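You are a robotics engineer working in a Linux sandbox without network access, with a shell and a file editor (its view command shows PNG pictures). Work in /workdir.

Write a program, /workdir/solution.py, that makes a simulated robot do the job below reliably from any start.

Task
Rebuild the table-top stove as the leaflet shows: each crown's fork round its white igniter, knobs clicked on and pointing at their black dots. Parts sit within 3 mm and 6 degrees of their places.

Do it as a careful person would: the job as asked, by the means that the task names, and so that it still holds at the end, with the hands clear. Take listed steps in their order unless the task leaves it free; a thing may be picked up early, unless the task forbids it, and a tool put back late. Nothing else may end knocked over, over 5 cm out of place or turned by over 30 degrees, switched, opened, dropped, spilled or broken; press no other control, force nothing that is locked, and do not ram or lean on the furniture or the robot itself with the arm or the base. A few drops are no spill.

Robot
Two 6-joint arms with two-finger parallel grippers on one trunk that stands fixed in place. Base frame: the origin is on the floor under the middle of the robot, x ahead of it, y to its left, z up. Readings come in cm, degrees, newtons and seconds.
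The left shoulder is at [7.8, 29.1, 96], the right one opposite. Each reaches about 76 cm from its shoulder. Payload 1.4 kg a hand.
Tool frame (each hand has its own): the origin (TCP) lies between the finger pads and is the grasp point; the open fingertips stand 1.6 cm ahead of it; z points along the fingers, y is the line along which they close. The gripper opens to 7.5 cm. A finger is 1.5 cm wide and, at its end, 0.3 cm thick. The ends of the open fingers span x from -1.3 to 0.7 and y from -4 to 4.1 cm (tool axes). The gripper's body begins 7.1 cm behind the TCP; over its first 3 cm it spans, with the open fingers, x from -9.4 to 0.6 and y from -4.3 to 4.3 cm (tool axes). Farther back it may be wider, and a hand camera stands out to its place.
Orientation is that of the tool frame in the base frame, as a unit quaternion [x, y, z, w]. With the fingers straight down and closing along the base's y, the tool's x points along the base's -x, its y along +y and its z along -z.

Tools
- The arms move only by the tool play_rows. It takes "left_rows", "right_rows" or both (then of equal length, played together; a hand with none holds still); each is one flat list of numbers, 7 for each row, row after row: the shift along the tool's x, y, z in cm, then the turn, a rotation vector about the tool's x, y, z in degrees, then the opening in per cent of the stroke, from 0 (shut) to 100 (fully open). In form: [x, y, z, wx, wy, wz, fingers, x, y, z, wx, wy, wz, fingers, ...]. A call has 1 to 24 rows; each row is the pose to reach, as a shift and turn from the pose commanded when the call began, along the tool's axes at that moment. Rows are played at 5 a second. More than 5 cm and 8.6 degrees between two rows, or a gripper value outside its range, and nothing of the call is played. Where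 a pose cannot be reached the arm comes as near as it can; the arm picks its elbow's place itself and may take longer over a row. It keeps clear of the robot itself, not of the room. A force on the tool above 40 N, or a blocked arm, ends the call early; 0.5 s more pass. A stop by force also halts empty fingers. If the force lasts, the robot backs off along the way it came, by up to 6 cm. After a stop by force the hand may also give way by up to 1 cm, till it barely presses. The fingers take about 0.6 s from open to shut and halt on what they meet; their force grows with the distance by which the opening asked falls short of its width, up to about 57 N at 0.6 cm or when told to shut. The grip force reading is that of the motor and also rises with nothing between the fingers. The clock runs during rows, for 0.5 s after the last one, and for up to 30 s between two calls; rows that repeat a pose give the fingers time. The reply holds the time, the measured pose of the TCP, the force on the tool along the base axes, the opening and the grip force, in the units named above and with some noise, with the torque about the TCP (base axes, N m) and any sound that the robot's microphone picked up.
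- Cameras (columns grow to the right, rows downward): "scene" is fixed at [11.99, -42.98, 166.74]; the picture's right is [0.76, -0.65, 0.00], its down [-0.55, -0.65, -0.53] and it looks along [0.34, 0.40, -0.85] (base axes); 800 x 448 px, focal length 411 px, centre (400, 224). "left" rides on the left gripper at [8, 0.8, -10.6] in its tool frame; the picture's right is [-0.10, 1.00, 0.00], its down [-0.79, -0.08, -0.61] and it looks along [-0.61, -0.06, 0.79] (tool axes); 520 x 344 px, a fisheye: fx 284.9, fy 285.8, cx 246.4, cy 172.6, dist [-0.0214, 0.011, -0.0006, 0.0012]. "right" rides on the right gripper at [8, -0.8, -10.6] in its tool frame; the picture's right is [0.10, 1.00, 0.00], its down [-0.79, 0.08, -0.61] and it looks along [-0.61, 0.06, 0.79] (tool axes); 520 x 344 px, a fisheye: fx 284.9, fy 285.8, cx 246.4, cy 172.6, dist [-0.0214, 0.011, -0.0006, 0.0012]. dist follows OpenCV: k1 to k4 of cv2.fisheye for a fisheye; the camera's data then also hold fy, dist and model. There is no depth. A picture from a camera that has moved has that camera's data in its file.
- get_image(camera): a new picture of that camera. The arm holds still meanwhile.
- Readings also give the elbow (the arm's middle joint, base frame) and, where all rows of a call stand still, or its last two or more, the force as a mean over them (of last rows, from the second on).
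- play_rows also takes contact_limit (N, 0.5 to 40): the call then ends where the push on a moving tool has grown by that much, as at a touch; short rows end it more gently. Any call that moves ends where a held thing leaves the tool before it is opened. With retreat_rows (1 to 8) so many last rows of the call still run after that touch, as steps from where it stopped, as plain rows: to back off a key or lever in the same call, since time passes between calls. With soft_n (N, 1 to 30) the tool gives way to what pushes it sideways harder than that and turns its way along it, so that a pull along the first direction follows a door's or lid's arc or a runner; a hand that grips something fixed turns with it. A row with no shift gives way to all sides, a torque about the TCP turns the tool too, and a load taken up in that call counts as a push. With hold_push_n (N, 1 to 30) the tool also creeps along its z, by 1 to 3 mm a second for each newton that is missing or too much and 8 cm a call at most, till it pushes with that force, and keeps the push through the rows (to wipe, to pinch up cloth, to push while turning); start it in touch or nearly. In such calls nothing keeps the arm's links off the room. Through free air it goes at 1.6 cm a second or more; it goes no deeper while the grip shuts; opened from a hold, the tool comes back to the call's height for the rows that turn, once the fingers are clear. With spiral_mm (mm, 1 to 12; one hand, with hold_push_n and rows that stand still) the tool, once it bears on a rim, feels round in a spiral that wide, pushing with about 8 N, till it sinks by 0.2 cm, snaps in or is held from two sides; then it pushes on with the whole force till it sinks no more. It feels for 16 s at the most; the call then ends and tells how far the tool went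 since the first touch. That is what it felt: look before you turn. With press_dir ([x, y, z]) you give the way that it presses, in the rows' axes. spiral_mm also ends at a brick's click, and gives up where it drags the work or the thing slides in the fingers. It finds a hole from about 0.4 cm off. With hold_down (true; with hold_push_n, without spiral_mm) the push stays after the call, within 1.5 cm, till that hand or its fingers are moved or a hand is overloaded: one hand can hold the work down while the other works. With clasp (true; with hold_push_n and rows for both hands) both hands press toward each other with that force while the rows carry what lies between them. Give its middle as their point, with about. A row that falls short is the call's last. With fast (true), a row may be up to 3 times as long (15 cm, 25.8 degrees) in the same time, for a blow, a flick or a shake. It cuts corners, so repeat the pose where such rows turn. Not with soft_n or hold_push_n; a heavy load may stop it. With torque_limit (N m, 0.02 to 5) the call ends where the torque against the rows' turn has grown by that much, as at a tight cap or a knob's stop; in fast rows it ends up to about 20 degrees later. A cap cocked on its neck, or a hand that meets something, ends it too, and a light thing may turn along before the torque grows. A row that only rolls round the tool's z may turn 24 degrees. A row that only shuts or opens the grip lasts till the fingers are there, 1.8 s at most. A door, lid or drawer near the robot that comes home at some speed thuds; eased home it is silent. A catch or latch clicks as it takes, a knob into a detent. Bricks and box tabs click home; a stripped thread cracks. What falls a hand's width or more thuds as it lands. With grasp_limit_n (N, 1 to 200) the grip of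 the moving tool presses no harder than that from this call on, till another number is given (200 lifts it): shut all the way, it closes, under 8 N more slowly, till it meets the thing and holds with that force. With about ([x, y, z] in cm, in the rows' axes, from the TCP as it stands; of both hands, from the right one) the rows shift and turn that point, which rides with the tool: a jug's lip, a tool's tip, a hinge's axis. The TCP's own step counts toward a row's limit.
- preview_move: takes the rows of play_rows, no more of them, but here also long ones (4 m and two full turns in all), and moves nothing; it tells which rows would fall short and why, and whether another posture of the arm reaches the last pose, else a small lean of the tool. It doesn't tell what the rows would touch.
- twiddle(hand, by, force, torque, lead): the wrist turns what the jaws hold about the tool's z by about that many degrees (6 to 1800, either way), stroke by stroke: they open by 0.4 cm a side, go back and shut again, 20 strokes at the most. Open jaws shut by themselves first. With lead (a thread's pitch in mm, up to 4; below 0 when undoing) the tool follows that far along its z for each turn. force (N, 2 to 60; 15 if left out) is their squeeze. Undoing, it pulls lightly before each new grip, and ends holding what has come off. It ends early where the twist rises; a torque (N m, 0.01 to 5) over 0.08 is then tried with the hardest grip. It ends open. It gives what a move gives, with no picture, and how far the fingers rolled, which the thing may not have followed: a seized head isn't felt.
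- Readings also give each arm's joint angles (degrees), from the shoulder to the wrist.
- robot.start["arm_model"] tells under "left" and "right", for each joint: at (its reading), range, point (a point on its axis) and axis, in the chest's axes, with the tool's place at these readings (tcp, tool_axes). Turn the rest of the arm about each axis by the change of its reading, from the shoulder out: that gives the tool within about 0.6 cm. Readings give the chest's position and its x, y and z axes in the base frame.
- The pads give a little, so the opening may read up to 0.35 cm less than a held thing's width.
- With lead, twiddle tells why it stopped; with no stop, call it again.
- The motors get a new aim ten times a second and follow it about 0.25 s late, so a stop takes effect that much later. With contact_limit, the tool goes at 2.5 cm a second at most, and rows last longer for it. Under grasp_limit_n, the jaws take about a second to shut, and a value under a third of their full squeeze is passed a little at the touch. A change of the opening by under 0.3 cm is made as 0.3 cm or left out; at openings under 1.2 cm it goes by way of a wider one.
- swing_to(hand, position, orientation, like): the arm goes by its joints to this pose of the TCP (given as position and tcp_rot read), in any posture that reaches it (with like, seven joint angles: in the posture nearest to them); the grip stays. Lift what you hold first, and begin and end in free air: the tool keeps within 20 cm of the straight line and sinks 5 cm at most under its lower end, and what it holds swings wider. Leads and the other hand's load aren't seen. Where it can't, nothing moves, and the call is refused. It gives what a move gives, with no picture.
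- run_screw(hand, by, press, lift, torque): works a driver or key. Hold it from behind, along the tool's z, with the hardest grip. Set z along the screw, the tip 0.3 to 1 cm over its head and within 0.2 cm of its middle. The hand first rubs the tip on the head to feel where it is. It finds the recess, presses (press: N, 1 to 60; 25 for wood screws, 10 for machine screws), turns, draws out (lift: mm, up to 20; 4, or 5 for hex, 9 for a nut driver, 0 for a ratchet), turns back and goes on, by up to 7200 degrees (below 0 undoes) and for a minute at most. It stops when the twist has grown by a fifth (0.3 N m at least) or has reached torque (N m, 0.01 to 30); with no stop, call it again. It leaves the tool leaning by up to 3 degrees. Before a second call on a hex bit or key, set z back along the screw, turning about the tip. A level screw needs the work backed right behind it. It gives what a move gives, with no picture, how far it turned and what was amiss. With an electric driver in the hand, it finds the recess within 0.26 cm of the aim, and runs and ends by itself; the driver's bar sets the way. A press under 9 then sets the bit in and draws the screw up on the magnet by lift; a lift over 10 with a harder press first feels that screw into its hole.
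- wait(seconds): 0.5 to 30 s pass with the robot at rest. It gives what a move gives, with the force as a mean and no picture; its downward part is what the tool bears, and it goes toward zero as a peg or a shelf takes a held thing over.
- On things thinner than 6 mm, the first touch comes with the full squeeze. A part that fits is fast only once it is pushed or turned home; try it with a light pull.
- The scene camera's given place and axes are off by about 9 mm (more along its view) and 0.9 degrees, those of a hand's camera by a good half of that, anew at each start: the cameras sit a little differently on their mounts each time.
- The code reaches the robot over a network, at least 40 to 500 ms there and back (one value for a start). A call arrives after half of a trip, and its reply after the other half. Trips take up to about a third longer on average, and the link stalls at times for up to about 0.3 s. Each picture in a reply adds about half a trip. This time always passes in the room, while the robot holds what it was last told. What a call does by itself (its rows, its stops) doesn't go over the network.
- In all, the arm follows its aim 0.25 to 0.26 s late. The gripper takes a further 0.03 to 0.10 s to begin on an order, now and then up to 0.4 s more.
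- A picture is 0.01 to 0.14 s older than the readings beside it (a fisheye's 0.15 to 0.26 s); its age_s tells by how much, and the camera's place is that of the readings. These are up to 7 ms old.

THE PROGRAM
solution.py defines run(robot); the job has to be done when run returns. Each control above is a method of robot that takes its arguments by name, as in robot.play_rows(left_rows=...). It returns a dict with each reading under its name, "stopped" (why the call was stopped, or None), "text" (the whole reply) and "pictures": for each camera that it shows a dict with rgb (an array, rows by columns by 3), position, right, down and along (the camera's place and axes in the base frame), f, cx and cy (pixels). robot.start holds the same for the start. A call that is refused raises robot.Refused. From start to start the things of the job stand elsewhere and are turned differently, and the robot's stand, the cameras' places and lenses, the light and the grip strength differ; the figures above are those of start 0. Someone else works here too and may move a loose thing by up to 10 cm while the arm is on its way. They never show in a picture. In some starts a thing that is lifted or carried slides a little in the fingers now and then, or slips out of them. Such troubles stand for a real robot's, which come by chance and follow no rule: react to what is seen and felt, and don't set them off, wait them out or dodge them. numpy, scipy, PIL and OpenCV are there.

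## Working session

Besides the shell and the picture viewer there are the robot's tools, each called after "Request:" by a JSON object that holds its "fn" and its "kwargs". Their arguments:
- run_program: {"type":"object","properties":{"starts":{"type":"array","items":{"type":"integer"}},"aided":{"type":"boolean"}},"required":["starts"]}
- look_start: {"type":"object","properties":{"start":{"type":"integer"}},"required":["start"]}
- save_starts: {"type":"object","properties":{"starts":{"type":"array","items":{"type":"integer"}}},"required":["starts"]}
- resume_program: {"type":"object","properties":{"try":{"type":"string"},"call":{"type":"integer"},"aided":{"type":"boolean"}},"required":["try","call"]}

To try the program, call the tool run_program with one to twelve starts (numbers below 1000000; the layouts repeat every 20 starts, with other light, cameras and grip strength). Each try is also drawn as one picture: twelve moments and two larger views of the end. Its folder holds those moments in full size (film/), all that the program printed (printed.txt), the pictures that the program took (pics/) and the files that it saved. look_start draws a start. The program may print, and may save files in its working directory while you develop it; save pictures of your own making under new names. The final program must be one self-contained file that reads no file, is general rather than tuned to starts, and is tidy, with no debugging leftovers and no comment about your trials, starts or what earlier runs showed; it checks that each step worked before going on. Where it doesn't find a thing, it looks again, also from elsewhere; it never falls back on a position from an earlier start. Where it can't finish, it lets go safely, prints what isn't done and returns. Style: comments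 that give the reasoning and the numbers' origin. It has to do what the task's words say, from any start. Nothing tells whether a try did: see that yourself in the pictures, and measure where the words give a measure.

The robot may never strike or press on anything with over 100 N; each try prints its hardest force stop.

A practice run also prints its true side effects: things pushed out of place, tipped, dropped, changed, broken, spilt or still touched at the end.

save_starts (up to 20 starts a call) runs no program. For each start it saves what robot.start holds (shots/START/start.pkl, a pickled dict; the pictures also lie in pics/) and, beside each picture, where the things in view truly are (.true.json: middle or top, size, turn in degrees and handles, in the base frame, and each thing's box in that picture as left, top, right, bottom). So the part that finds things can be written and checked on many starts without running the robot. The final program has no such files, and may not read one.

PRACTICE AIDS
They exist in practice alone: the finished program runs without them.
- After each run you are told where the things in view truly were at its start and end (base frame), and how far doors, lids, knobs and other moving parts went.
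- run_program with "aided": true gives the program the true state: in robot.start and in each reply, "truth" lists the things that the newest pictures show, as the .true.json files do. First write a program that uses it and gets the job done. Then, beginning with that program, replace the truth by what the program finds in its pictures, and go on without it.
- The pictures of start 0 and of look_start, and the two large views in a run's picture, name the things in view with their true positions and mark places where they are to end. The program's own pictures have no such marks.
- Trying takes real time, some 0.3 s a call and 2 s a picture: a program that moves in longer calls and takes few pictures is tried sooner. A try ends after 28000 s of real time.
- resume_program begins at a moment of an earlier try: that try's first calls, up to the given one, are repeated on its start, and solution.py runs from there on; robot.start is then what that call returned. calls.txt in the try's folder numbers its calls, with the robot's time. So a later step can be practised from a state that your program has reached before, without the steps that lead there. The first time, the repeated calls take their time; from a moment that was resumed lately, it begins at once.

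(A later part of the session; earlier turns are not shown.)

```bash
cd /workdir && cat src/50_job.py
```

```text
# ----------------------------------------------------------------------------------------------
# The job.
# ----------------------------------------------------------------------------------------------

# The leaflet's order: crowns, discs, pan supports, knobs.
STEPS = [*zip(CROWNS, STATIONS), *zip(DISCS, STATIONS), *itertools.product((SUPPORT, KNOB), STATIONS)]

# Poses of the left hand in the base frame (x, y, z, heading, tilt); the right hand's are their mirror images.
OVERVIEWS = [(38, 10, 104, -12, 15), (42, 14, 100, -30, 25), (40, 22, 102, -20, 20), (36, 4, 102, -30, 10)]
REST = (28, 42, 100, 0, 0)  # beside the table, out of the other arm's way

# Spots to look at (x, y in the stove's frame, left half): the table round the stove; its top and the far corners.
SIGHTS, MORE_SIGHTS = [(-19, 6), (-21, 31), (-8, 35), (8, 33)], [(-5, 4), (0, 15), (19, 33)]
STOVE_TOP = (-12, 12, -23, 23)

# Shifts (away from the shoulder, and sideways) for one push after another at a seat. Pressed on a rim, the soft arm
# skids outwards by some 4 mm, so a part that lands a little short slides in, and one that lands beyond does not.
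PECKS = [(-0.1, 0), (-0.26, 0), (-0.18, 0.13), (-0.18, -0.13), (0.05, 0),
         (-0.42, 0), (-0.2, 0.26), (-0.2, -0.26), (0.2, 0)]
ALLOWED = (0.27, 0.27, 5, 5)  # sideways, height, lean, turn: the task's 3 mm and 6 degrees, less the camera's doubt


def mirrored(side, x, y, z, heading, tilt):
    return pose((x, side * y, z), leaning(side * heading, tilt))


def raised(T, height):
    return shifted(T, (0, 0, height))


class Job:
    def __init__(self, robot):
        self.arms = [Arm(robot, 'left'), Arm(robot, 'right')]
        self.active = None           # the arm that is over the table
        self.loose, self.seated, self.given_up = [], {}, set()
        self.origin = None           # the tool's pose when it took the part that it holds
        self.last_seen = {}          # for each kind, where one of them went missing

    def parts(self, but=None):
        return [part for part in (*self.loose, *self.seated.values()) if part is not but]

    def obstacles(self, but=None):
        return Obstacles(self.parts(but))

    # Getting about

    def way(self, arm, q):
        """Joint readings on an arch to q that rises and draws in just far enough to clear everything."""
        s, obstacles, ways = np.linspace(0, 1, 41)[:, None], self.obstacles(), []
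        shares = s * s * (3 - 2 * s)
        direct = np.array([arm.tool(joints) for joints in arm.q + shares * (q - arm.q)])
        heights = direct[:, 2, 3:]
        dip = np.maximum(0, heights[0] + shares * (heights[-1] - heights[0]) - heights)
        inward = unit((arm.turret() - direct[:, :3, 3]) * (1, 1, 0))
        upward = (0, 0, 1) + 0.2 * inward  # a stretched arm has to draw in a little to rise
        steep, gentle = (1 - (2 * s - 1) ** power for power in (10, 4))
        arches = [((dip + lift * steep) * upward + tuck * gentle * inward, 0.1 * lift + 0.04 * tuck)
                  for lift, tuck in itertools.product((0, 1.5, 3, 4.5, 6, 9, 13, 18), (0, 2, 5, 9, 14, 20))]
        for shifts, cost in [(0, 0.05), *arches]:
            tools = direct.copy()
            tools[:, :3, 3] += shifts
            joints, spare, margin = arm.solve(tools)
            if ways and (spare[1:-1].min() < 0.1 or margin.min() < min(8, margin[0] - 1, margin[-1] - 1)):
                continue
            room = obstacles.round_hand(tools, max(arm.width, arm.opening * STROKE / 100))
            if arm.held:
                room = np.minimum(room, obstacles.round_load(arm.held, tools))
            # The soft joints lag by a cm or so, which matters less where the hand is slow: at both ends.
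            ends = [room[i] - 0.2 + 0.4 * norm(tools[:, :2, 3] - tools[i, :2, 3]) for i in (0, -1)]
            lack = np.maximum(0, np.minimum(2.8, np.minimum(*ends)) - room)
            ways.append((cost + (lack ** 2).sum() + np.maximum(0, -margin).sum(), joints))
        return CubicSpline(s[:, 0], min(ways, key=lambda way: way[0])[1])

    def travel(self, arm, q):
        if self.active not in (None, arm):
            self.park()
        self.active = arm
        if arm.adrift:
            arm.swing(arm.q)
        arm.follow(self.way(arm, q), 0.75 if arm.held else 1.0)

    def park(self):
        arm = self.active
        if arm:
            self.travel(arm, joints_for(arm.side, mirrored(arm.side, *REST))[0])
            self.active = None

    def rise(self, arm, height):
        """Lifts the hand straight up, drawing it in a little if the arm is too stretched for that."""
        tool = arm.tool()
        goals = [shifted(tool, (-back, 0, height)) for back in (0, 0.3, 0.6, 1.2)]
        arm.move(next(filter(arm.reaches, goals), goals[0]), pace=0.5)

    # Looking

    def look(self, arm):
        view = arm.picture()
        arm.fix(view, self.parts())
        return view

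    def lose(self, part):
        self.loose = [other for other in self.loose if other is not part]
        self.last_seen[part.kind.proper] = part.place[:2, 3]

    def scan(self, view, fallen=None):
        """Brings the list of loose parts up to date. A fallen kind is looked for on the stove too."""
        bare = view.without(self.loose)
        found = detect(bare)
        for z in (0, PLATE_TOP) if fallen else ():
            found += [new for new in detect(bare, z, STOVE_TOP, [fallen]) if not any(map(new.overlaps, found))]
        for old in self.loose:
            rivals = [new for new in found if new.overlaps(old)]
            if rivals and type(rivals[0].kind) is type(old.kind) and rivals[0].apart(old) < 1.5:
                old.learn(rivals[0])
                found.remove(rivals[0])
                continue
            # Glare can hide a part from the search, so its outline is tried once more where it lay.
            there = refine(view, old, (0.4, 0.4, 0.2, 0.5, 0.5, 3), 8)
            if rivals or (there.shown > 0.85 and there.distance < 34 and there.support < PART_SEEN):
                self.lose(old)
        self.loose += found

    def survey(self, x, y, aside=0, fallen=None):
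        """Looks down on a spot as steeply as an arm can, with the heading turned aside by so much."""
        arm = self.active if self.active and abs(y) < 4 else self.arms[int(y < 0)]
        heading = bearing((x, y) - arm.turret()[:2]) + arm.side * aside
        for tilt in range(5, 55, 5):
            # What lies 17 cm ahead of the fingers shows in the middle of the picture's free half.
            goal = pose((x, y, -STOVE_HEIGHT), leaning(heading, tilt)) @ pose((0, 0, -17))
            if arm.reaches(goal) and self.obstacles().round_hand(goal, STROKE) > 2.5:
                arm.opening = 100.0
                self.travel(arm, arm.joints(goal))
                view = self.look(arm)
                self.scan(view, fallen)
                return view

    def explore(self):
        """Finds the stove, from one high place after another, and the parts round it, unless that is all known."""
        if all(arm.oriented for arm in self.arms):
            return
        self.loose = []
        for arm in self.arms[::-1]:
            self.park()
            for place in OVERVIEWS:
                arm.swing(joints_for(arm.side, mirrored(arm.side, *place))[0])
                self.active, view = arm, arm.picture()
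                arm.fit_mount(view)
                arm.find_stove(view, self.parts())
                if arm.oriented:
                    break
            else:
                raise Setback(f'the {arm.name} camera does not find the stove')
            arm.fix(view, self.parts())
            self.scan(view)
            for x, y in SIGHTS:
                self.survey(x, arm.side * y)

    def search(self, kind, aside):
        """Looks round till all parts of this kind are known, beginning where one was last seen."""
        x, y = self.last_seen.get(kind, (-18, 0))
        spots = [(a, side * b) for a, b in SIGHTS + MORE_SIGHTS for side in (1, -1)]
        for spot in [(x, y), *sorted(spots, key=lambda spot: (spot[1] * y < 0, np.hypot(spot[0] - x, spot[1] - y)))]:
            if sum(part.kind.proper is kind for part in self.parts()) < sum(step[0] is kind for step in STEPS):
                self.survey(*spot, aside, kind if kind in self.last_seen else None)

    def close_up(self, view, part):
        """Measures a part in a near picture; its size there also tells the table's height."""
        near = refine(view, part.at(part.level()), (0.25, 0.25, 0.25, 0.7, 0.7, 3), 10)
        if near.support < PART_SEEN:
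            self.lose(part)
            raise Setback(f'the {part.kind.name} is not where it was')
        part.place = near.level()

    def inspect(self, arm):
        """Looks at the held part and at the stove in one picture. Gives the part in the stove's frame."""
        kind = arm.held.kind
        if not arm.grips(kind):
            raise Setback(f'the {kind.name} is no longer in the grip')
        if not arm.fit_load(self.look(arm)):
            raise Setback(f'the {kind.name} cannot be made out in the grip')
        return arm.held.at(arm.tool() @ arm.held.place)

    def sitting(self, view, part):
        """How a part that was let go at this pose has come to sit."""
        firm = (0.15, 0.15, 0.1, 0.7, 0.7, 3)
        best = near = refine(view, part, firm, 8)
        turned = aligned(view, near)
        if turned.turn_seen and turned.support > near.support + 0.08:
            best = turned
        if best.support < 0.65:
            far = refine(view, refine(view, part, (0.7, 0.7, 0.6, 7, 7, 9), 22, 60), firm, 6)
            # A fit that sinks into the part below hides its worst edges there, which must not count for it.
            if far.support * min(1.0, far.shown / (near.shown + 1e-9)) > best.support + 0.12:
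                best = far
        # A mark has so few edges that the firm fit shows only half of a wrong turn.
        return refine(view, best, (0.05, 0.05, 0.02, 0.2, 0.2, 15), 6, 24)

    def approve(self, view, part, home):
        """Gives the part if a picture shows it sitting in its place. If it sits askew, it counts as loose again."""
        part = self.sitting(view, part.at(home))
        if part.support < 0.35:
            self.lose(part)
            raise Setback(f'the {part.kind.name} is not seen in its seat')
        if (np.abs(part.misfit(home)) > ALLOWED).any():
            self.loose.append(part)
            raise Setback(f'the {part.kind.name} sits askew')
        return part

    def review(self):
        """Looks once more at the topmost parts of each station, as later work may have shifted them."""
        for station in sorted(STATIONS, key=lambda y: -y * self.active.side if self.active else y):
            kinds = [kind for kind, y in STEPS if y == station and (kind, y) in self.seated]
            topmost = [kind for kind in kinds if kind is not KNOB][-1:] + [kind for kind in kinds if kind is KNOB]
            view = self.survey(0, station) if topmost else None
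            for kind in topmost if view else ():
                part = self.seated.pop((kind, station))
                self.seated[kind, station] = self.approve(view, part, kind.home(station))

    # Handling

    def take(self, plan):
        arm, part, kind, planned = plan.arm, plan.part, plan.part.kind, plan.part.level()
        arm.opening = min(100.0, 100 * (kind.width + 2 * kind.approach) / STROKE)
        self.travel(arm, arm.joints(raised(planned @ plan.taking, HOVER)))
        view, part.distance = self.look(arm), np.inf
        self.scan(view)
        if part not in self.loose or part.kind is not kind or abs(part.misfit(planned)[3]) > 12:
            raise Setback(f'the {kind.name} does not lie as it was seen before')
        self.close_up(view, part)
        arm.move(raised(part.place @ plan.taking, 0.3), 0.35)
        for tries_left in (3, 2, 1, 0):
            self.close_up(self.look(arm), part)
            miss = (part.place @ plan.taking - arm.tool())[:3, 3]
            if norm(miss) < (0.22 if tries_left else 0.45):
                break
            if not tries_left:
                raise Setback(f'the fingers do not get to the {kind.name}')
            arm.move(part.place @ plan.taking, 0.15, upward=1.0)
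        place = inverse(arm.tool()) @ part.place @ plan.taking @ inverse(plan.holding)
        arm.fingers(0)
        if not arm.grips(kind):
            raise Setback(f'the fingers closed to {arm.width} cm, which is not the {kind.name}')
        self.loose.remove(part)
        arm.hold(part, place)
        self.origin = arm.tool()
        if kind is KNOB and any(norm((part.place - kind.home(y))[:3, 3]) < 0.6 for y in STATIONS):
            self.pull_off(arm)
        self.rise(arm, HOVER)

    def pull_off(self, arm):
        """Pulls a knob off its spindle, harder step by step, so that the arm springs up no more than it must."""
        height = arm.tool()[2, 3]
        for force in range(4, 32, 3):
            arm.press([(0, 0, force)] * 2)
            if arm.tool()[2, 3] - height > 1.5 + 0.05 * force:  # the links bend by 0.5 mm for each N
                return
        arm.press([(0, 0, f) for f in range(28, -1, -4)])
        raise Setback('the knob does not come off')

    def let_go(self, arm):
        """Hands the part's weight over, so that the arm doesn't spring up, then opens and rises."""
        kind = arm.held.kind
        arm.press([(0, 0, -kind.weight)])
        arm.held = None
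        arm.fingers(kind.width + 1.4 * kind.approach)
        self.rise(arm, HOVER)

    def lower(self, arm, spot):
        """Lowers the part from a little over a spot till it stands there, and leaves it."""
        arm.move(raised(spot, 0.6) @ inverse(arm.held.place), 0.4)
        arm.move(raised(spot, -0.4) @ inverse(arm.held.place), pace=0.15, free=False)
        arm.press([(0, 0, -2 - arm.held.kind.weight)] * 2)
        part = arm.held.at(upright(*(arm.tool() @ arm.held.place)[:2, 3], spot[2, 3], yaw_of(spot)))
        self.loose.append(part)
        self.let_go(arm)

    def set_down(self, arm, spot):
        kind = arm.held.kind
        self.travel(arm, arm.joints(raised(spot, HOVER) @ inverse(arm.held.place)))
        view = self.look(arm)
        arm.fit_load(view)
        self.scan(view)
        if self.obstacles().round_part(kind, spot) < 0:
            raise Setback(f'something now lies where the {kind.name} was to be set down')
        self.lower(arm, spot)

    def tip_over(self, arm, part, tilt):
        """Stands an overturned part on its edge, leaning past the upright, and lets it drop onto its foot."""
        (cost,), (tool,) = tippings(part, arm, self.obstacles(), [tilt])
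        if not np.isfinite(cost):
            raise Setback(f'there is no room to tip the {part.kind.name}')
        self.travel(arm, arm.joints(raised(tool, HOVER)))
        self.scan(self.look(arm))
        arm.move(tool, pace=0.25)
        self.lose(arm.held.at(arm.tool() @ arm.held.place))
        arm.held = None
        arm.fingers(STROKE)
        self.rise(arm, HOVER)

    def line_up(self, arm, target):
        """Holds the part at a pose over its seat, to within about half the play that the seat leaves."""
        for _ in range(3):
            arm.move(target @ inverse(arm.held.place), 0.08, pace=0.25)
            if (np.abs(self.inspect(arm).misfit(target)) < (0.12, 0.35, 1.5, 1.5)).all():
                return

    def push_in(self, arm, target):
        """Lowers the part into its seat and rubs it in lightly. Gives the part as it sits then."""
        arm.move(raised(target, -0.1) @ inverse(arm.held.place), pace=0.1, free=False)
        rub = [1.5 * level(a) + (0, 0, -5) for a in range(0, 360, 45)]
        arm.press([(0, 0, -2), (0, 0, -4), *rub, (0, 0, -5), (0, 0, -3), (0, 0, -1)])
        return self.inspect(arm)

    def click(self, arm, home):
        """Presses a knob harder step by step till it clicks. Tells whether it is fast."""
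        force = 1
        for more in (9, 13, 17, 21, 26, 32):  # a push fit takes up to 25 N
            if not arm.clicked:
                arm.press([(0, 0, -f) for f in (*np.linspace(force, more, 4)[1:], more)])
                force = more
        arm.press([(0, 0, -f) for f in np.linspace(force, 1, 8)[1:]])
        if not arm.clicked:
            arm.press([(0, 0, f) for f in (1, 2, 3, 4, 4)])  # it takes 5 N or more to pull one off
        return arm.clicked or self.inspect(arm).misfit(home)[1] < 0.25

    def seat(self, arm, home):
        kind = arm.held.kind
        self.travel(arm, arm.joints(raised(home, HOVER - 0.5) @ inverse(arm.held.place)))
        self.inspect(arm)
        outwards = turn(z=bearing(home[:3, 3] - arm.turret()))
        for peck in PECKS:
            target = shifted(home, outwards[:, :2] @ peck)
            for entry in kind.entries:
                self.line_up(arm, raised(target, entry + 0.35))
            _, above, _, turned = self.push_in(arm, target).misfit(home)
            if kind is not KNOB and above < 0.22:
                break
            # A knob clicks on at any turn and is fast from then on, so its turn has to be right by now.
            ready = kind is KNOB and above < kind.entries[0] - 0.3 and (arm.clicked or abs(turned) < 2.5)
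            if ready and self.click(arm, home):
                break
            self.rise(arm, 1.0)
        else:
            raise Setback(f'the {kind.name} does not go into its seat')
        part = arm.held
        self.let_go(arm)
        return self.approve(self.look(arm), part, home)

    def clear_hand(self, setback):
        """After a setback: puts back what the hand still holds, and gets it clear."""
        print(f'Setback: {setback}.')
        arm = self.active
        if arm:
            arm.mishaps.append(arm.tool())
        for patient in (True, True, False) if arm else ():  # what is held fast has to be let go where it is
            try:
                if patient and arm.held and arm.grips(arm.held.kind):
                    if norm((arm.tool() - self.origin)[:3, 3]) > 1:
                        self.rise(arm, 2)
                        self.travel(arm, arm.joints(raised(self.origin, HOVER)))
                    self.lower(arm, self.origin @ arm.held.place)
                else:
                    if arm.held:
                        self.lose(arm.held.at(arm.tool() @ arm.held.place))
                    arm.held = None
                    arm.fingers(max(arm.width + 1.0, 2.0))
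                    self.rise(arm, 2)
                return
            except Setback as further:
                print(f'Setback: {further}.')

    def bring(self, kind, station):
        """Brings a part of this kind home, by way of other places and over setbacks."""
        asides = [0, 35, -35, 0]
        for _ in range(16):
            try:
                self.explore()
                self.search(kind, asides[0])
                plans = [plan_for(part, kind.home(station), self.arms, self.obstacles(part))
                         for part in self.loose if part.kind.proper is kind]
                plan = min(filter(None, plans), key=lambda plan: plan.cost, default=None)
                if not plan:
                    asides.pop(0)
                    if not asides:
                        return
                    # What seems to be in the way may have been misjudged from afar.
                    for part in [part for part in self.loose if part.kind.proper is kind]:
                        self.survey(*part.place[:2, 3], asides[0])
                    continue
                self.take(plan)
                if not plan.final:
                    self.set_down(plan.arm, plan.target)
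                elif plan.part.kind is not kind:
                    self.tip_over(plan.arm, plan.part, plan.tilt)
                else:
                    self.seated[kind, station] = self.seat(plan.arm, plan.target)
                    return
            except Setback as setback:
                self.clear_hand(setback)

    def complete(self, steps):
        """Does those of these steps that are still open. Tells whether a second look bears them all out."""
        for index, (kind, station) in enumerate(steps):
            # A burner is built from the bottom up, so nothing goes over a part that is missing.
            ready = kind is KNOB or all(step in self.seated for step in steps[:index] if step[1] == station)
            if ready and (kind, station) not in self.seated and (kind, station) not in self.given_up:
                self.bring(kind, station)
                if (kind, station) not in self.seated:
                    self.given_up.add((kind, station))
        try:
            self.explore()
            self.review()
        except Setback as setback:
            self.clear_hand(setback)
            return False
        return True

    def rebuild(self):
        for count in (3, 6, 9, 12):
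            any(self.complete(STEPS[:count]) for _ in range(4))
        for _ in range(3):
            try:
                self.park()
            except Setback as setback:
                self.clear_hand(setback)


def run(robot):
    job = Job(robot)
    job.rebuild()
    for kind, station in STEPS:
        if (kind, station) not in job.seated:
            print(f'Not done: the {kind.name} of the {SIZES[STATIONS.index(station)]} burner.')
```

```bash
cd /workdir && cat src/30_arm.py src/40_plan.py
```

```text
# ----------------------------------------------------------------------------------------------
# An arm: its soft joints, its camera, and what the pictures teach about its errors.
# ----------------------------------------------------------------------------------------------

STIFFNESS = np.array([80, 80, 80, 10, 10, 10])             # N m per radian, measured by pressing
FRICTION = np.array([0.14, 0.45, 0.45, 0.25, 0.17, 0.25])  # degrees by which a joint trails its aim
STROKE = 7.5
ROW_SHIFT, ROW_TURN = 3.5, 7.0                             # well under what a row may take
BLOCKED = (2.5, 6.0)                                       # the tool's lag (cm, degrees): twice the most in free air
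STAND = (17, 88)                                           # front and top of the robot's stand, by preview_move
HAND = hand_points(STROKE)

# What stands between the joint readings and the fingers' pose in the stove's frame: the stove's
# x, y, z and yaw, each joint's offset, the hand's offset, and a rest that changes from pose to pose.
# For the stove, the figures only say where the search begins: on the table in front of the robot.
UNKNOWNS = np.array([60, 0, 78.75, 0, 0, 0, 0, 0, 0, 0, 0.2, 0, -0.35, 0, 0, 0, 0, 0, 0, 0, 0, 0])
DOUBTS = np.array([8, 10, 1, 5, 2, 2, 2, 2, 2, 2, 0.4, 0.4, 0.4, 1.5, 1.5, 1.5, 0.12, 0.12, 0.12, 0.3, 0.3, 0.3])
STOVE_SEEN = 0.46  # share of the stove's edges: a right fit finds 0.5 to 0.8, a wrong one about 0.3


class Setback(Exception):
    """A step did not work out; the message says what was seen or felt."""


class Arm:
    def __init__(self, robot, name):
        self.robot, self.name, self.side = robot, name, 1 if name == 'left' else -1
        self.read(robot.start)
        self.aim, self.adrift = self.q, True  # the commanded joint angles; whether they are only guessed
        self.sag, self.winding, self.opening = np.zeros(6), np.zeros(6), 100.0
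        self.unknowns, self.covariance = UNKNOWNS.astype(float), np.diag(DOUBTS ** 2)
        self.held = self.taken = None  # a Part, its place in the tool's frame; its place there at the grasp
        self.clicked = False           # whether a click was heard since the grasp
        self.oriented = False          # whether it knows where the stove stands
        self.mishaps = []              # the tool's poses at setbacks
        self.mount, self.mount_seen = None, -1.0  # the camera's pose in the tool's frame; how well that is borne out
        self.fit_mount(View(robot.start['pictures'][name]))

    def read(self, reply):
        name = self.name
        self.told = pose(reply[f'{name}_position'], Rotation.from_quat(reply[f'{name}_tcp_rot']).as_matrix())
        self.width = reply[f'{name}_width']
        # The angles come rounded to 0.1 degrees; the position, read to 0.1 mm, sharpens them.
        q = np.delete(reply[f'{name}_joint angles'], 2)
        J, miss = jacobian(self.side, q)[:3], unstep(inverse(forward(self.side, q)) @ self.told)[:3]
        self.q = q + J.T @ np.linalg.solve(J @ J.T + 0.02 * np.eye(3), miss)

    def tool(self, q=None, change=0.0):
        """The fingers' true pose in the stove's frame, now or at other joint readings."""
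        u, q = self.unknowns + change, self.q if q is None else q
        return inverse(upright(*u[:4])) @ forward(self.side, q + u[4:10]) @ step(u[10:16] + u[16:])

    def turret(self):
        """The place of its first joint in the stove's frame."""
        return carry(inverse(upright(*self.unknowns[:4])), turret(self.side))

    def solve(self, goals):
        """Joint readings for poses in the stove's frame, the reach left over, and the margin to the joints' ends.

        Nearness to the robot's stand counts as such a margin too, at 3 degrees for a cm.
        """
        u = self.unknowns
        tools = upright(*u[:4]) @ goals @ inverse(step(u[10:16] + u[16:]))
        q, spare = joints_for(self.side, tools)
        q = q - u[4:10]
        clear = ((carry(tools, HAND[0])[..., ::2] - STAND).max(-1) - HAND[1]).min(-1)
        return q, spare, np.minimum(np.minimum(q - LOWEST, HIGHEST - q).min(-1), 3 * clear)

    def reaches(self, goal):
        _, spare, margin = self.solve(goal)
        return spare > 0.25 and margin > 1.5

    def joints(self, goal):
        if not self.reaches(goal):
            raise Setback(f'the {self.name} arm cannot reach {goal[:3, 3].round(1)}')
        return self.solve(goal)[0]

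    # Moving

    def play(self, path):
        """Takes the aim through these joint angles, with rows in between where a step is too long."""
        aims = [self.aim]
        for q in np.clip(path, LOWEST + 0.5, HIGHEST - 0.5):
            aims += list(np.linspace(aims[-1], q, 2 + int(self.rows_between(aims[-1], q) / 1.15))[1:])
        for rows in np.array_split(aims[1:], -(-len(aims[1:]) // 24)):
            back, before = inverse(forward(self.side, self.aim)), self.q
            numbers = [float(x) for q in rows for x in (*unstep(back @ forward(self.side, q)), self.opening)]
            try:
                reply = self.robot.play_rows(**{f'{self.name}_rows': numbers})
            except self.robot.Refused as refusal:
                raise Setback(f'a move was refused: {refusal}')
            self.read(reply)
            self.forget(norm(self.q - before))
            self.aim = rows[-1]
            self.clicked |= any(sound in reply['text'] for sound in ('snap', 'click'))
            if reply['stopped'] or 'out of reach' in reply['text']:
                self.aim, self.winding, self.adrift = self.q, np.zeros(6), True
                raise Setback(f"the {self.name} arm did not get there: {reply['stopped'] or 'out of reach'}")

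    def rows_between(self, a, b):
        change = unstep(inverse(forward(self.side, a)) @ forward(self.side, b))
        return max(norm(change[:3]) / ROW_SHIFT, norm(change[3:]) / ROW_TURN)

    def rows_along(self, curve, pace):
        """Shares of the way along curve(0..1) for rows at an even speed, easing in and out."""
        s = np.linspace(0, 1, 25)
        q = [curve(share) for share in s]
        length = np.cumsum([0] + [self.rows_between(a, b) + 1e-6 for a, b in zip(q, q[1:])]) / pace
        ease = [0.25, 0.6] if length[-1] < 5 else [0.15, 0.3, 0.5, 0.75]
        speeds = np.r_[ease, np.ones(max(0, int(np.ceil(length[-1] - 2 * sum(ease))))), ease[::-1]]
        return np.interp(np.cumsum(speeds) / speeds.sum() * length[-1], length, s)

    def swing(self, q):
        """Goes to joint angles in free air. Unlike rows, this sets the aim outright."""
        T = forward(self.side, q)
        try:
            self.read(self.robot.swing_to(hand=self.name, position=T[:3, 3].tolist(), like=np.insert(q, 2, 0).tolist(),
                                          orientation=Rotation.from_matrix(T[:3, :3]).as_quat().tolist()))
        except self.robot.Refused as refusal:
            raise Setback(f'a swing was refused: {refusal}')
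        self.aim, self.adrift = q, False

    def wound(self, q, forces):
        """By how much each joint's aim has to lead it to put forces (N, stove's axes) on the held part."""
        J = jacobian(self.side, q)
        levers = np.degrees(J[:3].T) + np.cross(J[3:].T, self.held.place[:3, 3])
        return np.degrees(np.asarray(forces, float) @ self.tool(q)[:3, :3] @ levers.T / 100 / STIFFNESS)

    def follow(self, curve, pace=1.0, free=True):
        """Moves along a curve of joint readings, aiming beyond it by what friction, load and sag hold back."""
        first, last = self.aim - curve(0.0), self.sag + FRICTION * np.tanh((curve(1.0) - curve(0.5)) / 0.1)
        if self.held:
            last += self.wound(curve(1.0), (0, 0, self.held.kind.weight))
        self.winding = np.zeros(6)
        self.play([curve(s) + first + (last - first) * min(1.0, 3 * s) for s in self.rows_along(curve, pace)])
        if free:
            lag = self.aim - self.q - last
            if (norm((jacobian(self.side, self.q) @ lag).reshape(2, 3)) > BLOCKED).any():
                self.play([self.q + self.sag])
                raise Setback(f'something holds the {self.name} arm back')
            self.sag = np.clip(self.sag + 0.4 * np.clip(lag, -1, 1), -1.2, 1.2)

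    def move(self, goal, tolerance=None, upward=0.4, pace=0.4, free=True):
        """Moves the fingers straight to a pose, then corrects till they are read within tolerance of it."""
        start, q = self.tool(), self.joints(goal)
        twist = unstep(inverse(start) @ goal)
        self.follow(lambda s: self.solve(start @ step(s * twist))[0], pace, free)
        for _ in range(3 if tolerance else 0):
            miss = self.tool()[:3, 3] - goal[:3, 3]
            if norm(miss * (1, 1, upward)) < tolerance:
                break
            self.play([self.aim + np.clip(q - self.q, -1.5, 1.5)])

    def press(self, forces):
        """Pushes with each of these forces in turn (N, stove's axes), on top of the aim without a push.

        Offsetting the aim along the push would make the soft arm skid, so each joint is wound up
        by just the torque that the force asks of it.
        """
        windings = self.wound(self.q, forces)
        slack, self.winding = self.aim - self.winding, windings[-1]
        self.play(slack + windings)

    def fingers(self, width):
        opening = float(np.clip(100 * width / STROKE, 0, 100))
        if opening != self.opening:
            self.opening = opening
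            self.play([self.aim, self.aim])

    def grips(self, kind):
        """Whether the opening is that of this kind of part; the pads give by up to 0.35 cm."""
        return self.opening == 0 and -0.5 < self.width - kind.width < 0.25

    # Looking

    def fit_mount(self, view):
        """Finds the camera's place on the hand from the outlines of the open fingers."""
        outlines, told = finger_outlines(self.width), inverse(view.told) @ self.told
        # Their long edges run side by side and are easily mixed up, so it begins from several guesses.
        for guess in itertools.product((0, -0.6, 0.6), (0, -0.6, 0.6), (0, -1.2, 1.2)):
            if self.mount_seen < 0.8:  # a right fit finds 0.7 to 0.9 of the edges, a wrong one about 0.5
                back = pose(guess) @ told
                match = fit([(view, outlines, lambda x: step(x) @ back)], (0.6,) * 3 + (0.5,) * 3, 20, 90)
                if match.support[0] > self.mount_seen:
                    self.mount, self.mount_seen = inverse(step(match.x) @ back), match.support[0]

    def forget(self, travel):
        """Lets the pose-bound rest of the errors fade as the joints travel (degrees)."""
        keep = np.r_[np.ones(16), np.full(6, np.exp(-travel / 30 - 0.05))]
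        drift = (1 - keep[-1] ** 2) * np.r_[np.full(4, 0.02), np.full(6, 0.05), np.zeros(6), DOUBTS[16:]] ** 2
        self.unknowns *= keep
        self.covariance = self.covariance * np.outer(keep, keep) + np.diag(drift)

    def doubt(self):
        """The covariance of the tool's pose along its own axes, and the gain from there to the unknowns."""
        back = inverse(self.tool())
        H = np.stack([unstep(back @ self.tool(change=d)) for d in np.eye(len(UNKNOWNS)) * 0.01], axis=1) / 0.01
        spread = H @ self.covariance @ H.T
        return spread, self.covariance @ H.T @ np.linalg.inv(spread)

    def believe(self, tool):
        """Changes the unknowns in the likeliest way that puts the tool at this pose."""
        for _ in range(3):
            self.unknowns += self.doubt()[1] @ unstep(inverse(self.tool()) @ tool)

    def dress(self, view, tool, things):
        """Tells a view where it was taken from and what stands in it."""
        hand = inverse(self.mount)
        view.room = hand @ inverse(tool)
        view.blockers = [(hand_shape(self.width), hand), (STOVE, view.room), (LEAFLET, view.room)]
        view.blockers += [(part.shape, view.room @ part.place) for part in things]
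        if self.held:
            view.blockers.append((self.held.shape, hand @ self.held.place))

    def fit_stove(self, view, tool, things, prior, reach, tries, marks=()):
        """Fits the tool's pose to the edges of the stove, and of those parts that are to serve as marks."""
        self.dress(view, tool, things)
        fixed = [(STOVE, np.eye(4)), *((part.shape, part.place) for part in marks)]
        return fit([(view, shape, lambda x, place=place: inverse(tool @ step(x) @ self.mount) @ place)
                    for shape, place in fixed], prior, reach, tries)

    def find_stove(self, view, things):
        """Looks for the burner plates all over the table, and takes the pose that fits the stove best."""
        def improve(tool, station):
            # The plate's place in the picture is known, the turn about it is not.
            pivot = inverse(tool) @ upright(BURNER_X, station, 0)
            H = np.stack([unstep(pivot @ step(d) @ inverse(pivot)) for d in np.diag((0.8, 0.8, 1, 3, 3, 4))], axis=1)
            match = self.fit_stove(view, tool, things, H @ H.T, 22, 32, seated)
            return match.support @ match.count / max(400, match.count.sum()), tool @ step(match.x), station

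        tool, seated = self.tool(), [part for part in things if not part.on_table()]
        self.dress(view, tool, [])
        view.blockers = view.blockers[:1]
        plates = view.ring_scores((-22, 28, -36, 36), PLATE_TOP, [(4.9, 5.3, 5.7)])[0][:6]
        found = [improve(upright(BURNER_X, station, 0, yaw) @ pose((-x, -y, 0)) @ tool, station)
                 for (_, x, y), station, yaw in itertools.product(plates, STATIONS, (-4, 4))]
        for count in (6, 3):
            found = [improve(*guess[1:]) for guess in sorted(found, key=lambda guess: -guess[0])[:count]]
        support, tool, _ = max(found, key=lambda guess: guess[0], default=(0, None, 0))
        self.oriented = support > STOVE_SEEN and self.mount_seen > 0.6
        if self.oriented:
            self.covariance[:4, :4] += np.diag(DOUBTS[:4] ** 2)
            self.believe(tool)

    def fix(self, view, things):
        """Learns the hand's pose from the stove in a picture or, if too little of that shows, from loose parts."""
        spread, gain = self.doubt()
        for widen, reach, tries in ((1, 10, 24), (3, 30, 100)):
            match = self.fit_stove(view, self.tool(), things, widen ** 2 * spread, reach, tries)
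            if match.count[0] > 110 and match.support[0] > STOVE_SEEN:
                self.believe(self.tool() @ step(match.x))
                self.covariance += gain @ (match.covariance - spread) @ gain.T
                break
        else:
            if match.count[0] > 200 and match.support[0] < 0.8 * STOVE_SEEN:
                self.oriented = False
                raise Setback('the stove is not where it was')
            # Loose parts may have been moved, so they have to fit well and don't lessen the doubt.
            marks = [part for part in things if part.on_table() and norm((view.room @ part.place)[:3, 3]) < 35]
            match = self.fit_stove(view, self.tool(), things, 9 * spread, 30, 100, marks)
            if match.count[1:].sum() > 60 and match.support @ match.count > 0.55 * match.count.sum():
                self.believe(self.tool() @ step(match.x))
        self.dress(view, self.tool(), things)

    def hold(self, part, place):
        self.held, self.taken, self.clicked = part.at(place), place, False

    def fit_load(self, view):
        """Finds how the held part sits in the fingers. Tells whether it could."""
        def near(place, prior, reach, tries):
            # Between two flat pads a part can slide along them and turn, but hardly move across them.
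            along = unit(np.cross((0, 1, 0), place[:3, 2]))
            pads = pose((0, 0, 0.5), np.c_[along, (0, 1, 0), np.cross(along, (0, 1, 0))])
            rest = inverse(pads) @ place
            seen = inverse(self.mount) @ pads
            match = fit([(view, self.held.shape, lambda x: seen @ step(x) @ rest)], prior, reach, tries)
            return match.support[0], pads @ step(match.x) @ rest

        # A dark part hardly stands out from the fingers and glare can drown a knob's mark, so the pose
        # at the grasp counts till a slide fits plainly better. A part slides by its weight, downwards,
        # and does not spin about its own axis; along the line of sight the picture tells little.
        firm = (0.04, 0.07, 0.08, 0.6, 1.2, 1.8)
        support, place = near(self.taken, firm, 6, 8)
        if support < 0.72:
            slid = near(self.taken, (0.06, 0.1, 0.5, 1, 8, 0.3), 24, 80)[1]
            other, moved = near(slid, firm, 6, 8)
            if other > max(support + 0.08, 0.5):
                support, place, self.taken = other, moved, slid
        self.held.place, self.held.support = place, support
        return support > 0.35

    def picture(self):
        """A picture is a quarter of a second old when it comes, so the arm has to have come to rest before."""
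        self.read(self.robot.wait(seconds=0.5))
        return View(self.robot.get_image(camera=self.name)['pictures'][self.name])


# ----------------------------------------------------------------------------------------------
# Planning. The burners lie so far out that the fingers have to tilt forward to reach them, and a
# part must be taken with the tilt and the side that its seat will ask for. Where that can't be
# done as the part lies, it is first set down elsewhere or turned, or passed to the other arm.
# ----------------------------------------------------------------------------------------------

HEADINGS, TILTS = np.arange(0, 360, 15), np.r_[0:40:5, 40:66:2]
HOVER = 4.5    # over a grip: the fingers then clear every part, and the camera sees the part well
REGRASP = 5.0  # the cost of setting a part down on the way
SPOTS = ([(x, y) for x in (-20, -17) for y in range(-28, 29, 4)]
         + [(x, y) for x in (-12, -6, 0) for y in (-35, -30, -26, 26, 30, 35)])  # where parts may be set down
TABLE_TOP = (-24, 30, -42, 42)


class Obstacles:
    """All that stands on the table, as upright blocks with round corners."""

    def __init__(self, parts):
        # x, y, half length, half width, corner radius, top: first the table and the stove.
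        blocks = [(20, 0, 43, 200, 5, -STOVE_HEIGHT), (-0.15, 0, 10.3, 20.9, 0.5, 0)]
        # The leaflet leans back by 1 in 2 and slides at a light touch, so it gets 3 cm to spare on each side.
        blocks += [(24 + rise / 2, 0, 10, 22, 2, rise + 1) for rise in (0, 6, 12, 18, 24)]
        for y in STATIONS:
            blocks += [(BURNER_X, y, 0, 0, 5.33, PLATE_TOP), (SPINDLE_X, y, 0, 0, 0.3, 1.36)]
        for part in parts:
            x, y, z = part.place[:3, 3]
            blocks.append((x, y, 0, 0, part.kind.radius, z + part.kind.height))
            if part.kind.fork:
                blocks.append((*carry(part.place, (-part.kind.radius - 0.6, 0, 0))[:2], 0, 0, 0.9, z + 0.5))
        self.blocks = np.array(blocks)

    def gaps(self, points):
        """The distances from points (..., 3) to each block."""
        b = self.blocks
        aside = norm(np.maximum(np.abs(points[..., None, :2] - b[:, :2]) - b[:, 2:4], 0)) - b[:, 4]
        above = points[..., None, 2] - b[:, 5]
        return np.where((aside > 0) & (above > 0), np.hypot(aside, above), np.maximum(aside, above))

    def round_hand(self, tools, width, floor=-np.inf):
        """The room round the hand at these poses. The fingers may come near what is lower than floor."""
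        points, radii = hand_points(width)
        gaps = self.gaps(carry(tools, points)) - radii[:, None]
        return np.where((radii[:, None] == 0) & (self.blocks[:, 5] < floor), np.inf, gaps).min((-1, -2))

    def round_sight(self, tools, floor):
        """The room round the camera's line of sight to the fingertips, from all that is higher than floor."""
        gaps = self.gaps(carry(tools, np.linspace(CAMERA, FINGER_CORNER, 7)[1:-1]))
        return gaps[..., self.blocks[:, 5] > floor].min((-1, -2))

    def round_part(self, kind, place):
        """The room beside a part that stands at this pose, whatever its turn."""
        higher = self.blocks[:, 5] > place[2, 3] + 0.1
        return self.gaps(place[:3, 3] - (0, 0, 50))[higher].min() - kind.radius - kind.fork

    def round_load(self, part, tools):
        """The room under a held part with the hand at these poses."""
        radius = part.kind.radius + part.kind.fork
        rim = carry(part.place, [share * radius * level(a) for a in range(0, 360, 30) for share in (0.5, 1)])
        return self.gaps(carry(tools, rim)).min((-1, -2))


def grip_costs(arm, kind, place, obstacles, grips):
    """How awkward it is for this arm to hold a part at this pose with each grip; inf if it can't."""
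    tools = place @ grips
    (q, spare, margin), (_, spare_over, margin_over) = arm.solve(tools), arm.solve(shifted(tools, (0, 0, HOVER)))
    spare, margin = np.minimum(spare, spare_over), np.minimum(margin, margin_over)
    can = (spare > 0.45) & (margin > 4)
    room, sight = np.zeros((2, *can.shape))
    room[can] = obstacles.round_hand(tools[can], kind.width + 2 * kind.approach, place[2, 3] + 0.6)
    sight[can] = obstacles.round_sight(tools[can], place[2, 3] + 0.6)
    # A stretched arm leaves no play for a part that has slid, and a tilted hand sees it only flatly.
    tilt = 180 - np.degrees(np.arccos(np.clip(tools[..., 2, 2], -1, 1)))
    cost = (1.5 * np.maximum(0, 2.5 - spare) + 0.1 * np.maximum(0, 15 - margin) + 4 * np.maximum(0, 1.6 - room)
            + (tilt / 35) ** 2 + 0.8 * np.maximum(0, tilt - 52) + 3 * np.clip(0.8 - sight, 0, 1)
            + (q[..., 5] / 110) ** 2 + (q[..., 0] / 45) ** 2)
    for mishap in arm.mishaps:  # what went wrong once is better tried another way
        alike = (tools[..., :3, :3] * mishap[:3, :3]).sum((-1, -2)) > 1 + 2 * np.cos(np.radians(12))
        cost += 2.5 * (alike & (norm(tools[..., :2, 3] - mishap[:2, 3]) < 3))
    return np.where(can & (room > 0.35), cost, np.inf)


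def spots_for(part, obstacles, wanted=2.0):
    """Places on the table to set this part down, its own among them, each with a cost. wanted is the room round it."""
    spots = []
    for x, y in [part.place[:2, 3], *SPOTS]:
        spot = upright(x, y, -STOVE_HEIGHT)
        room = obstacles.round_part(part.kind, spot)
        edge = min(x - TABLE_TOP[0], TABLE_TOP[1] - x, y - TABLE_TOP[2], TABLE_TOP[3] - y) - part.kind.radius
        if room > 0.5 and edge > 0:
            cramped = max(0, wanted - room) + 0.3 * max(0, 1.5 * wanted - edge) ** 1.5
            spots.append((spot, cramped + 0.04 * norm(spot[:2, 3] - part.place[:2, 3])))
    return spots


def tippings(part, arm, obstacles, tilts):
    """Where to let go of an overturned part, pitched past its edge, so that it falls on its foot.

    Gives the cost and the tool's pose for each of these tilts of the grip.
    """
    kind, (points, radii) = part.kind, hand_points(part.kind.width)

    def release(heading, tilt):
        axes = leaning(heading, tilt - kind.tipping)
        # As low as the back of the hand allows; the part falls towards the hand, by most of its radius.
        height = max(kind.radius + 0.6, 2.0 - ((points - FINGER_CORNER) @ axes[2] - radii).min())
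        return pose((0, 0, height) - 0.7 * kind.radius * level(heading) - axes @ FINGER_CORNER, axes)

    releases = np.array([[release(heading, tilt) for tilt in tilts] for heading in HEADINGS])
    spots = spots_for(part, obstacles, 5.0) or [(part.level(), np.inf)]
    costs = np.vstack([grip_costs(arm, kind, spot, obstacles, releases) + cost for spot, cost in spots])
    return costs.min(0), np.vstack([spot @ releases for spot, _ in spots])[costs.argmin(0), np.arange(len(tilts))]


class Plan:
    """The next move of a part: which arm takes it how, and where it goes."""

    def __init__(self, cost, part, arm, heading, tilt, skew, target, final):
        self.cost, self.part, self.arm, self.tilt, self.target, self.final = cost, part, arm, tilt, target, final
        self.taking, self.holding = part.kind.grip(heading, tilt, skew), part.kind.grip(heading, tilt)


def plan_for(part, home, arms, obstacles):
    """The cheapest way to bring a part home, or else onto its foot, with one stop on the way at most. Or None."""
    kind, count = part.kind, len(HEADINGS)
    grips = np.array([[[kind.grip(heading, tilt, skew) for tilt in TILTS] for heading in HEADINGS]
                      for skew in kind.skews])
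    sides = np.array([kind.grip_cost(heading) for heading in HEADINGS])[:, None]
    turned = (np.arange(count)[:, None] + np.arange(count)) % count

    def costs(place):
        """Indexed by arm, by the part's turn from this pose, by heading and by tilt."""
        return np.array([grip_costs(arm, kind, place, obstacles, grips[0])[turned] for arm in arms])

    def cheapest(total, target, final):
        a, k, h, t = np.unravel_index(total.argmin(), total.shape)
        return Plan(total.min(), part, arms[a], HEADINGS[h], TILTS[t], kind.skews[takes[a, :, h, t].argmin()],
                    target @ upright(0, 0, 0, HEADINGS[k]), final)

    takes = np.array([grip_costs(arm, kind, part.level(), obstacles, grips) for arm in arms])
    takes += np.abs(kind.skews)[:, None, None] / 6 + sides
    take = takes.min(1, keepdims=True)
    if kind.proper is kind:
        seat = 2 * costs(home)  # the seat asks for more care than the table
        seat[:, HEADINGS % (kind.period or 1) != 0] = np.inf
    else:
        seat = np.array([tippings(part, arm, obstacles, TILTS)[0] for arm in arms])[:, None, None]
        seat[..., TILTS > 52] = np.inf  # from lower still, the camera can't tell how far off the part is
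    plans = [cheapest(take + seat, home, True)]
    if plans[0].cost > seat.min() + REGRASP:
        for spot, cost in spots_for(part, obstacles):
            stop = costs(spot)
            onward = (stop + sides + seat.min(1, keepdims=True)).min((0, 2, 3))
            plans.append(cheapest(take + 0.5 * stop + (onward + cost + REGRASP)[:, None, None], spot, False))
    best = min(plans, key=lambda plan: plan.cost)
    return best if np.isfinite(best.cost) else None
```

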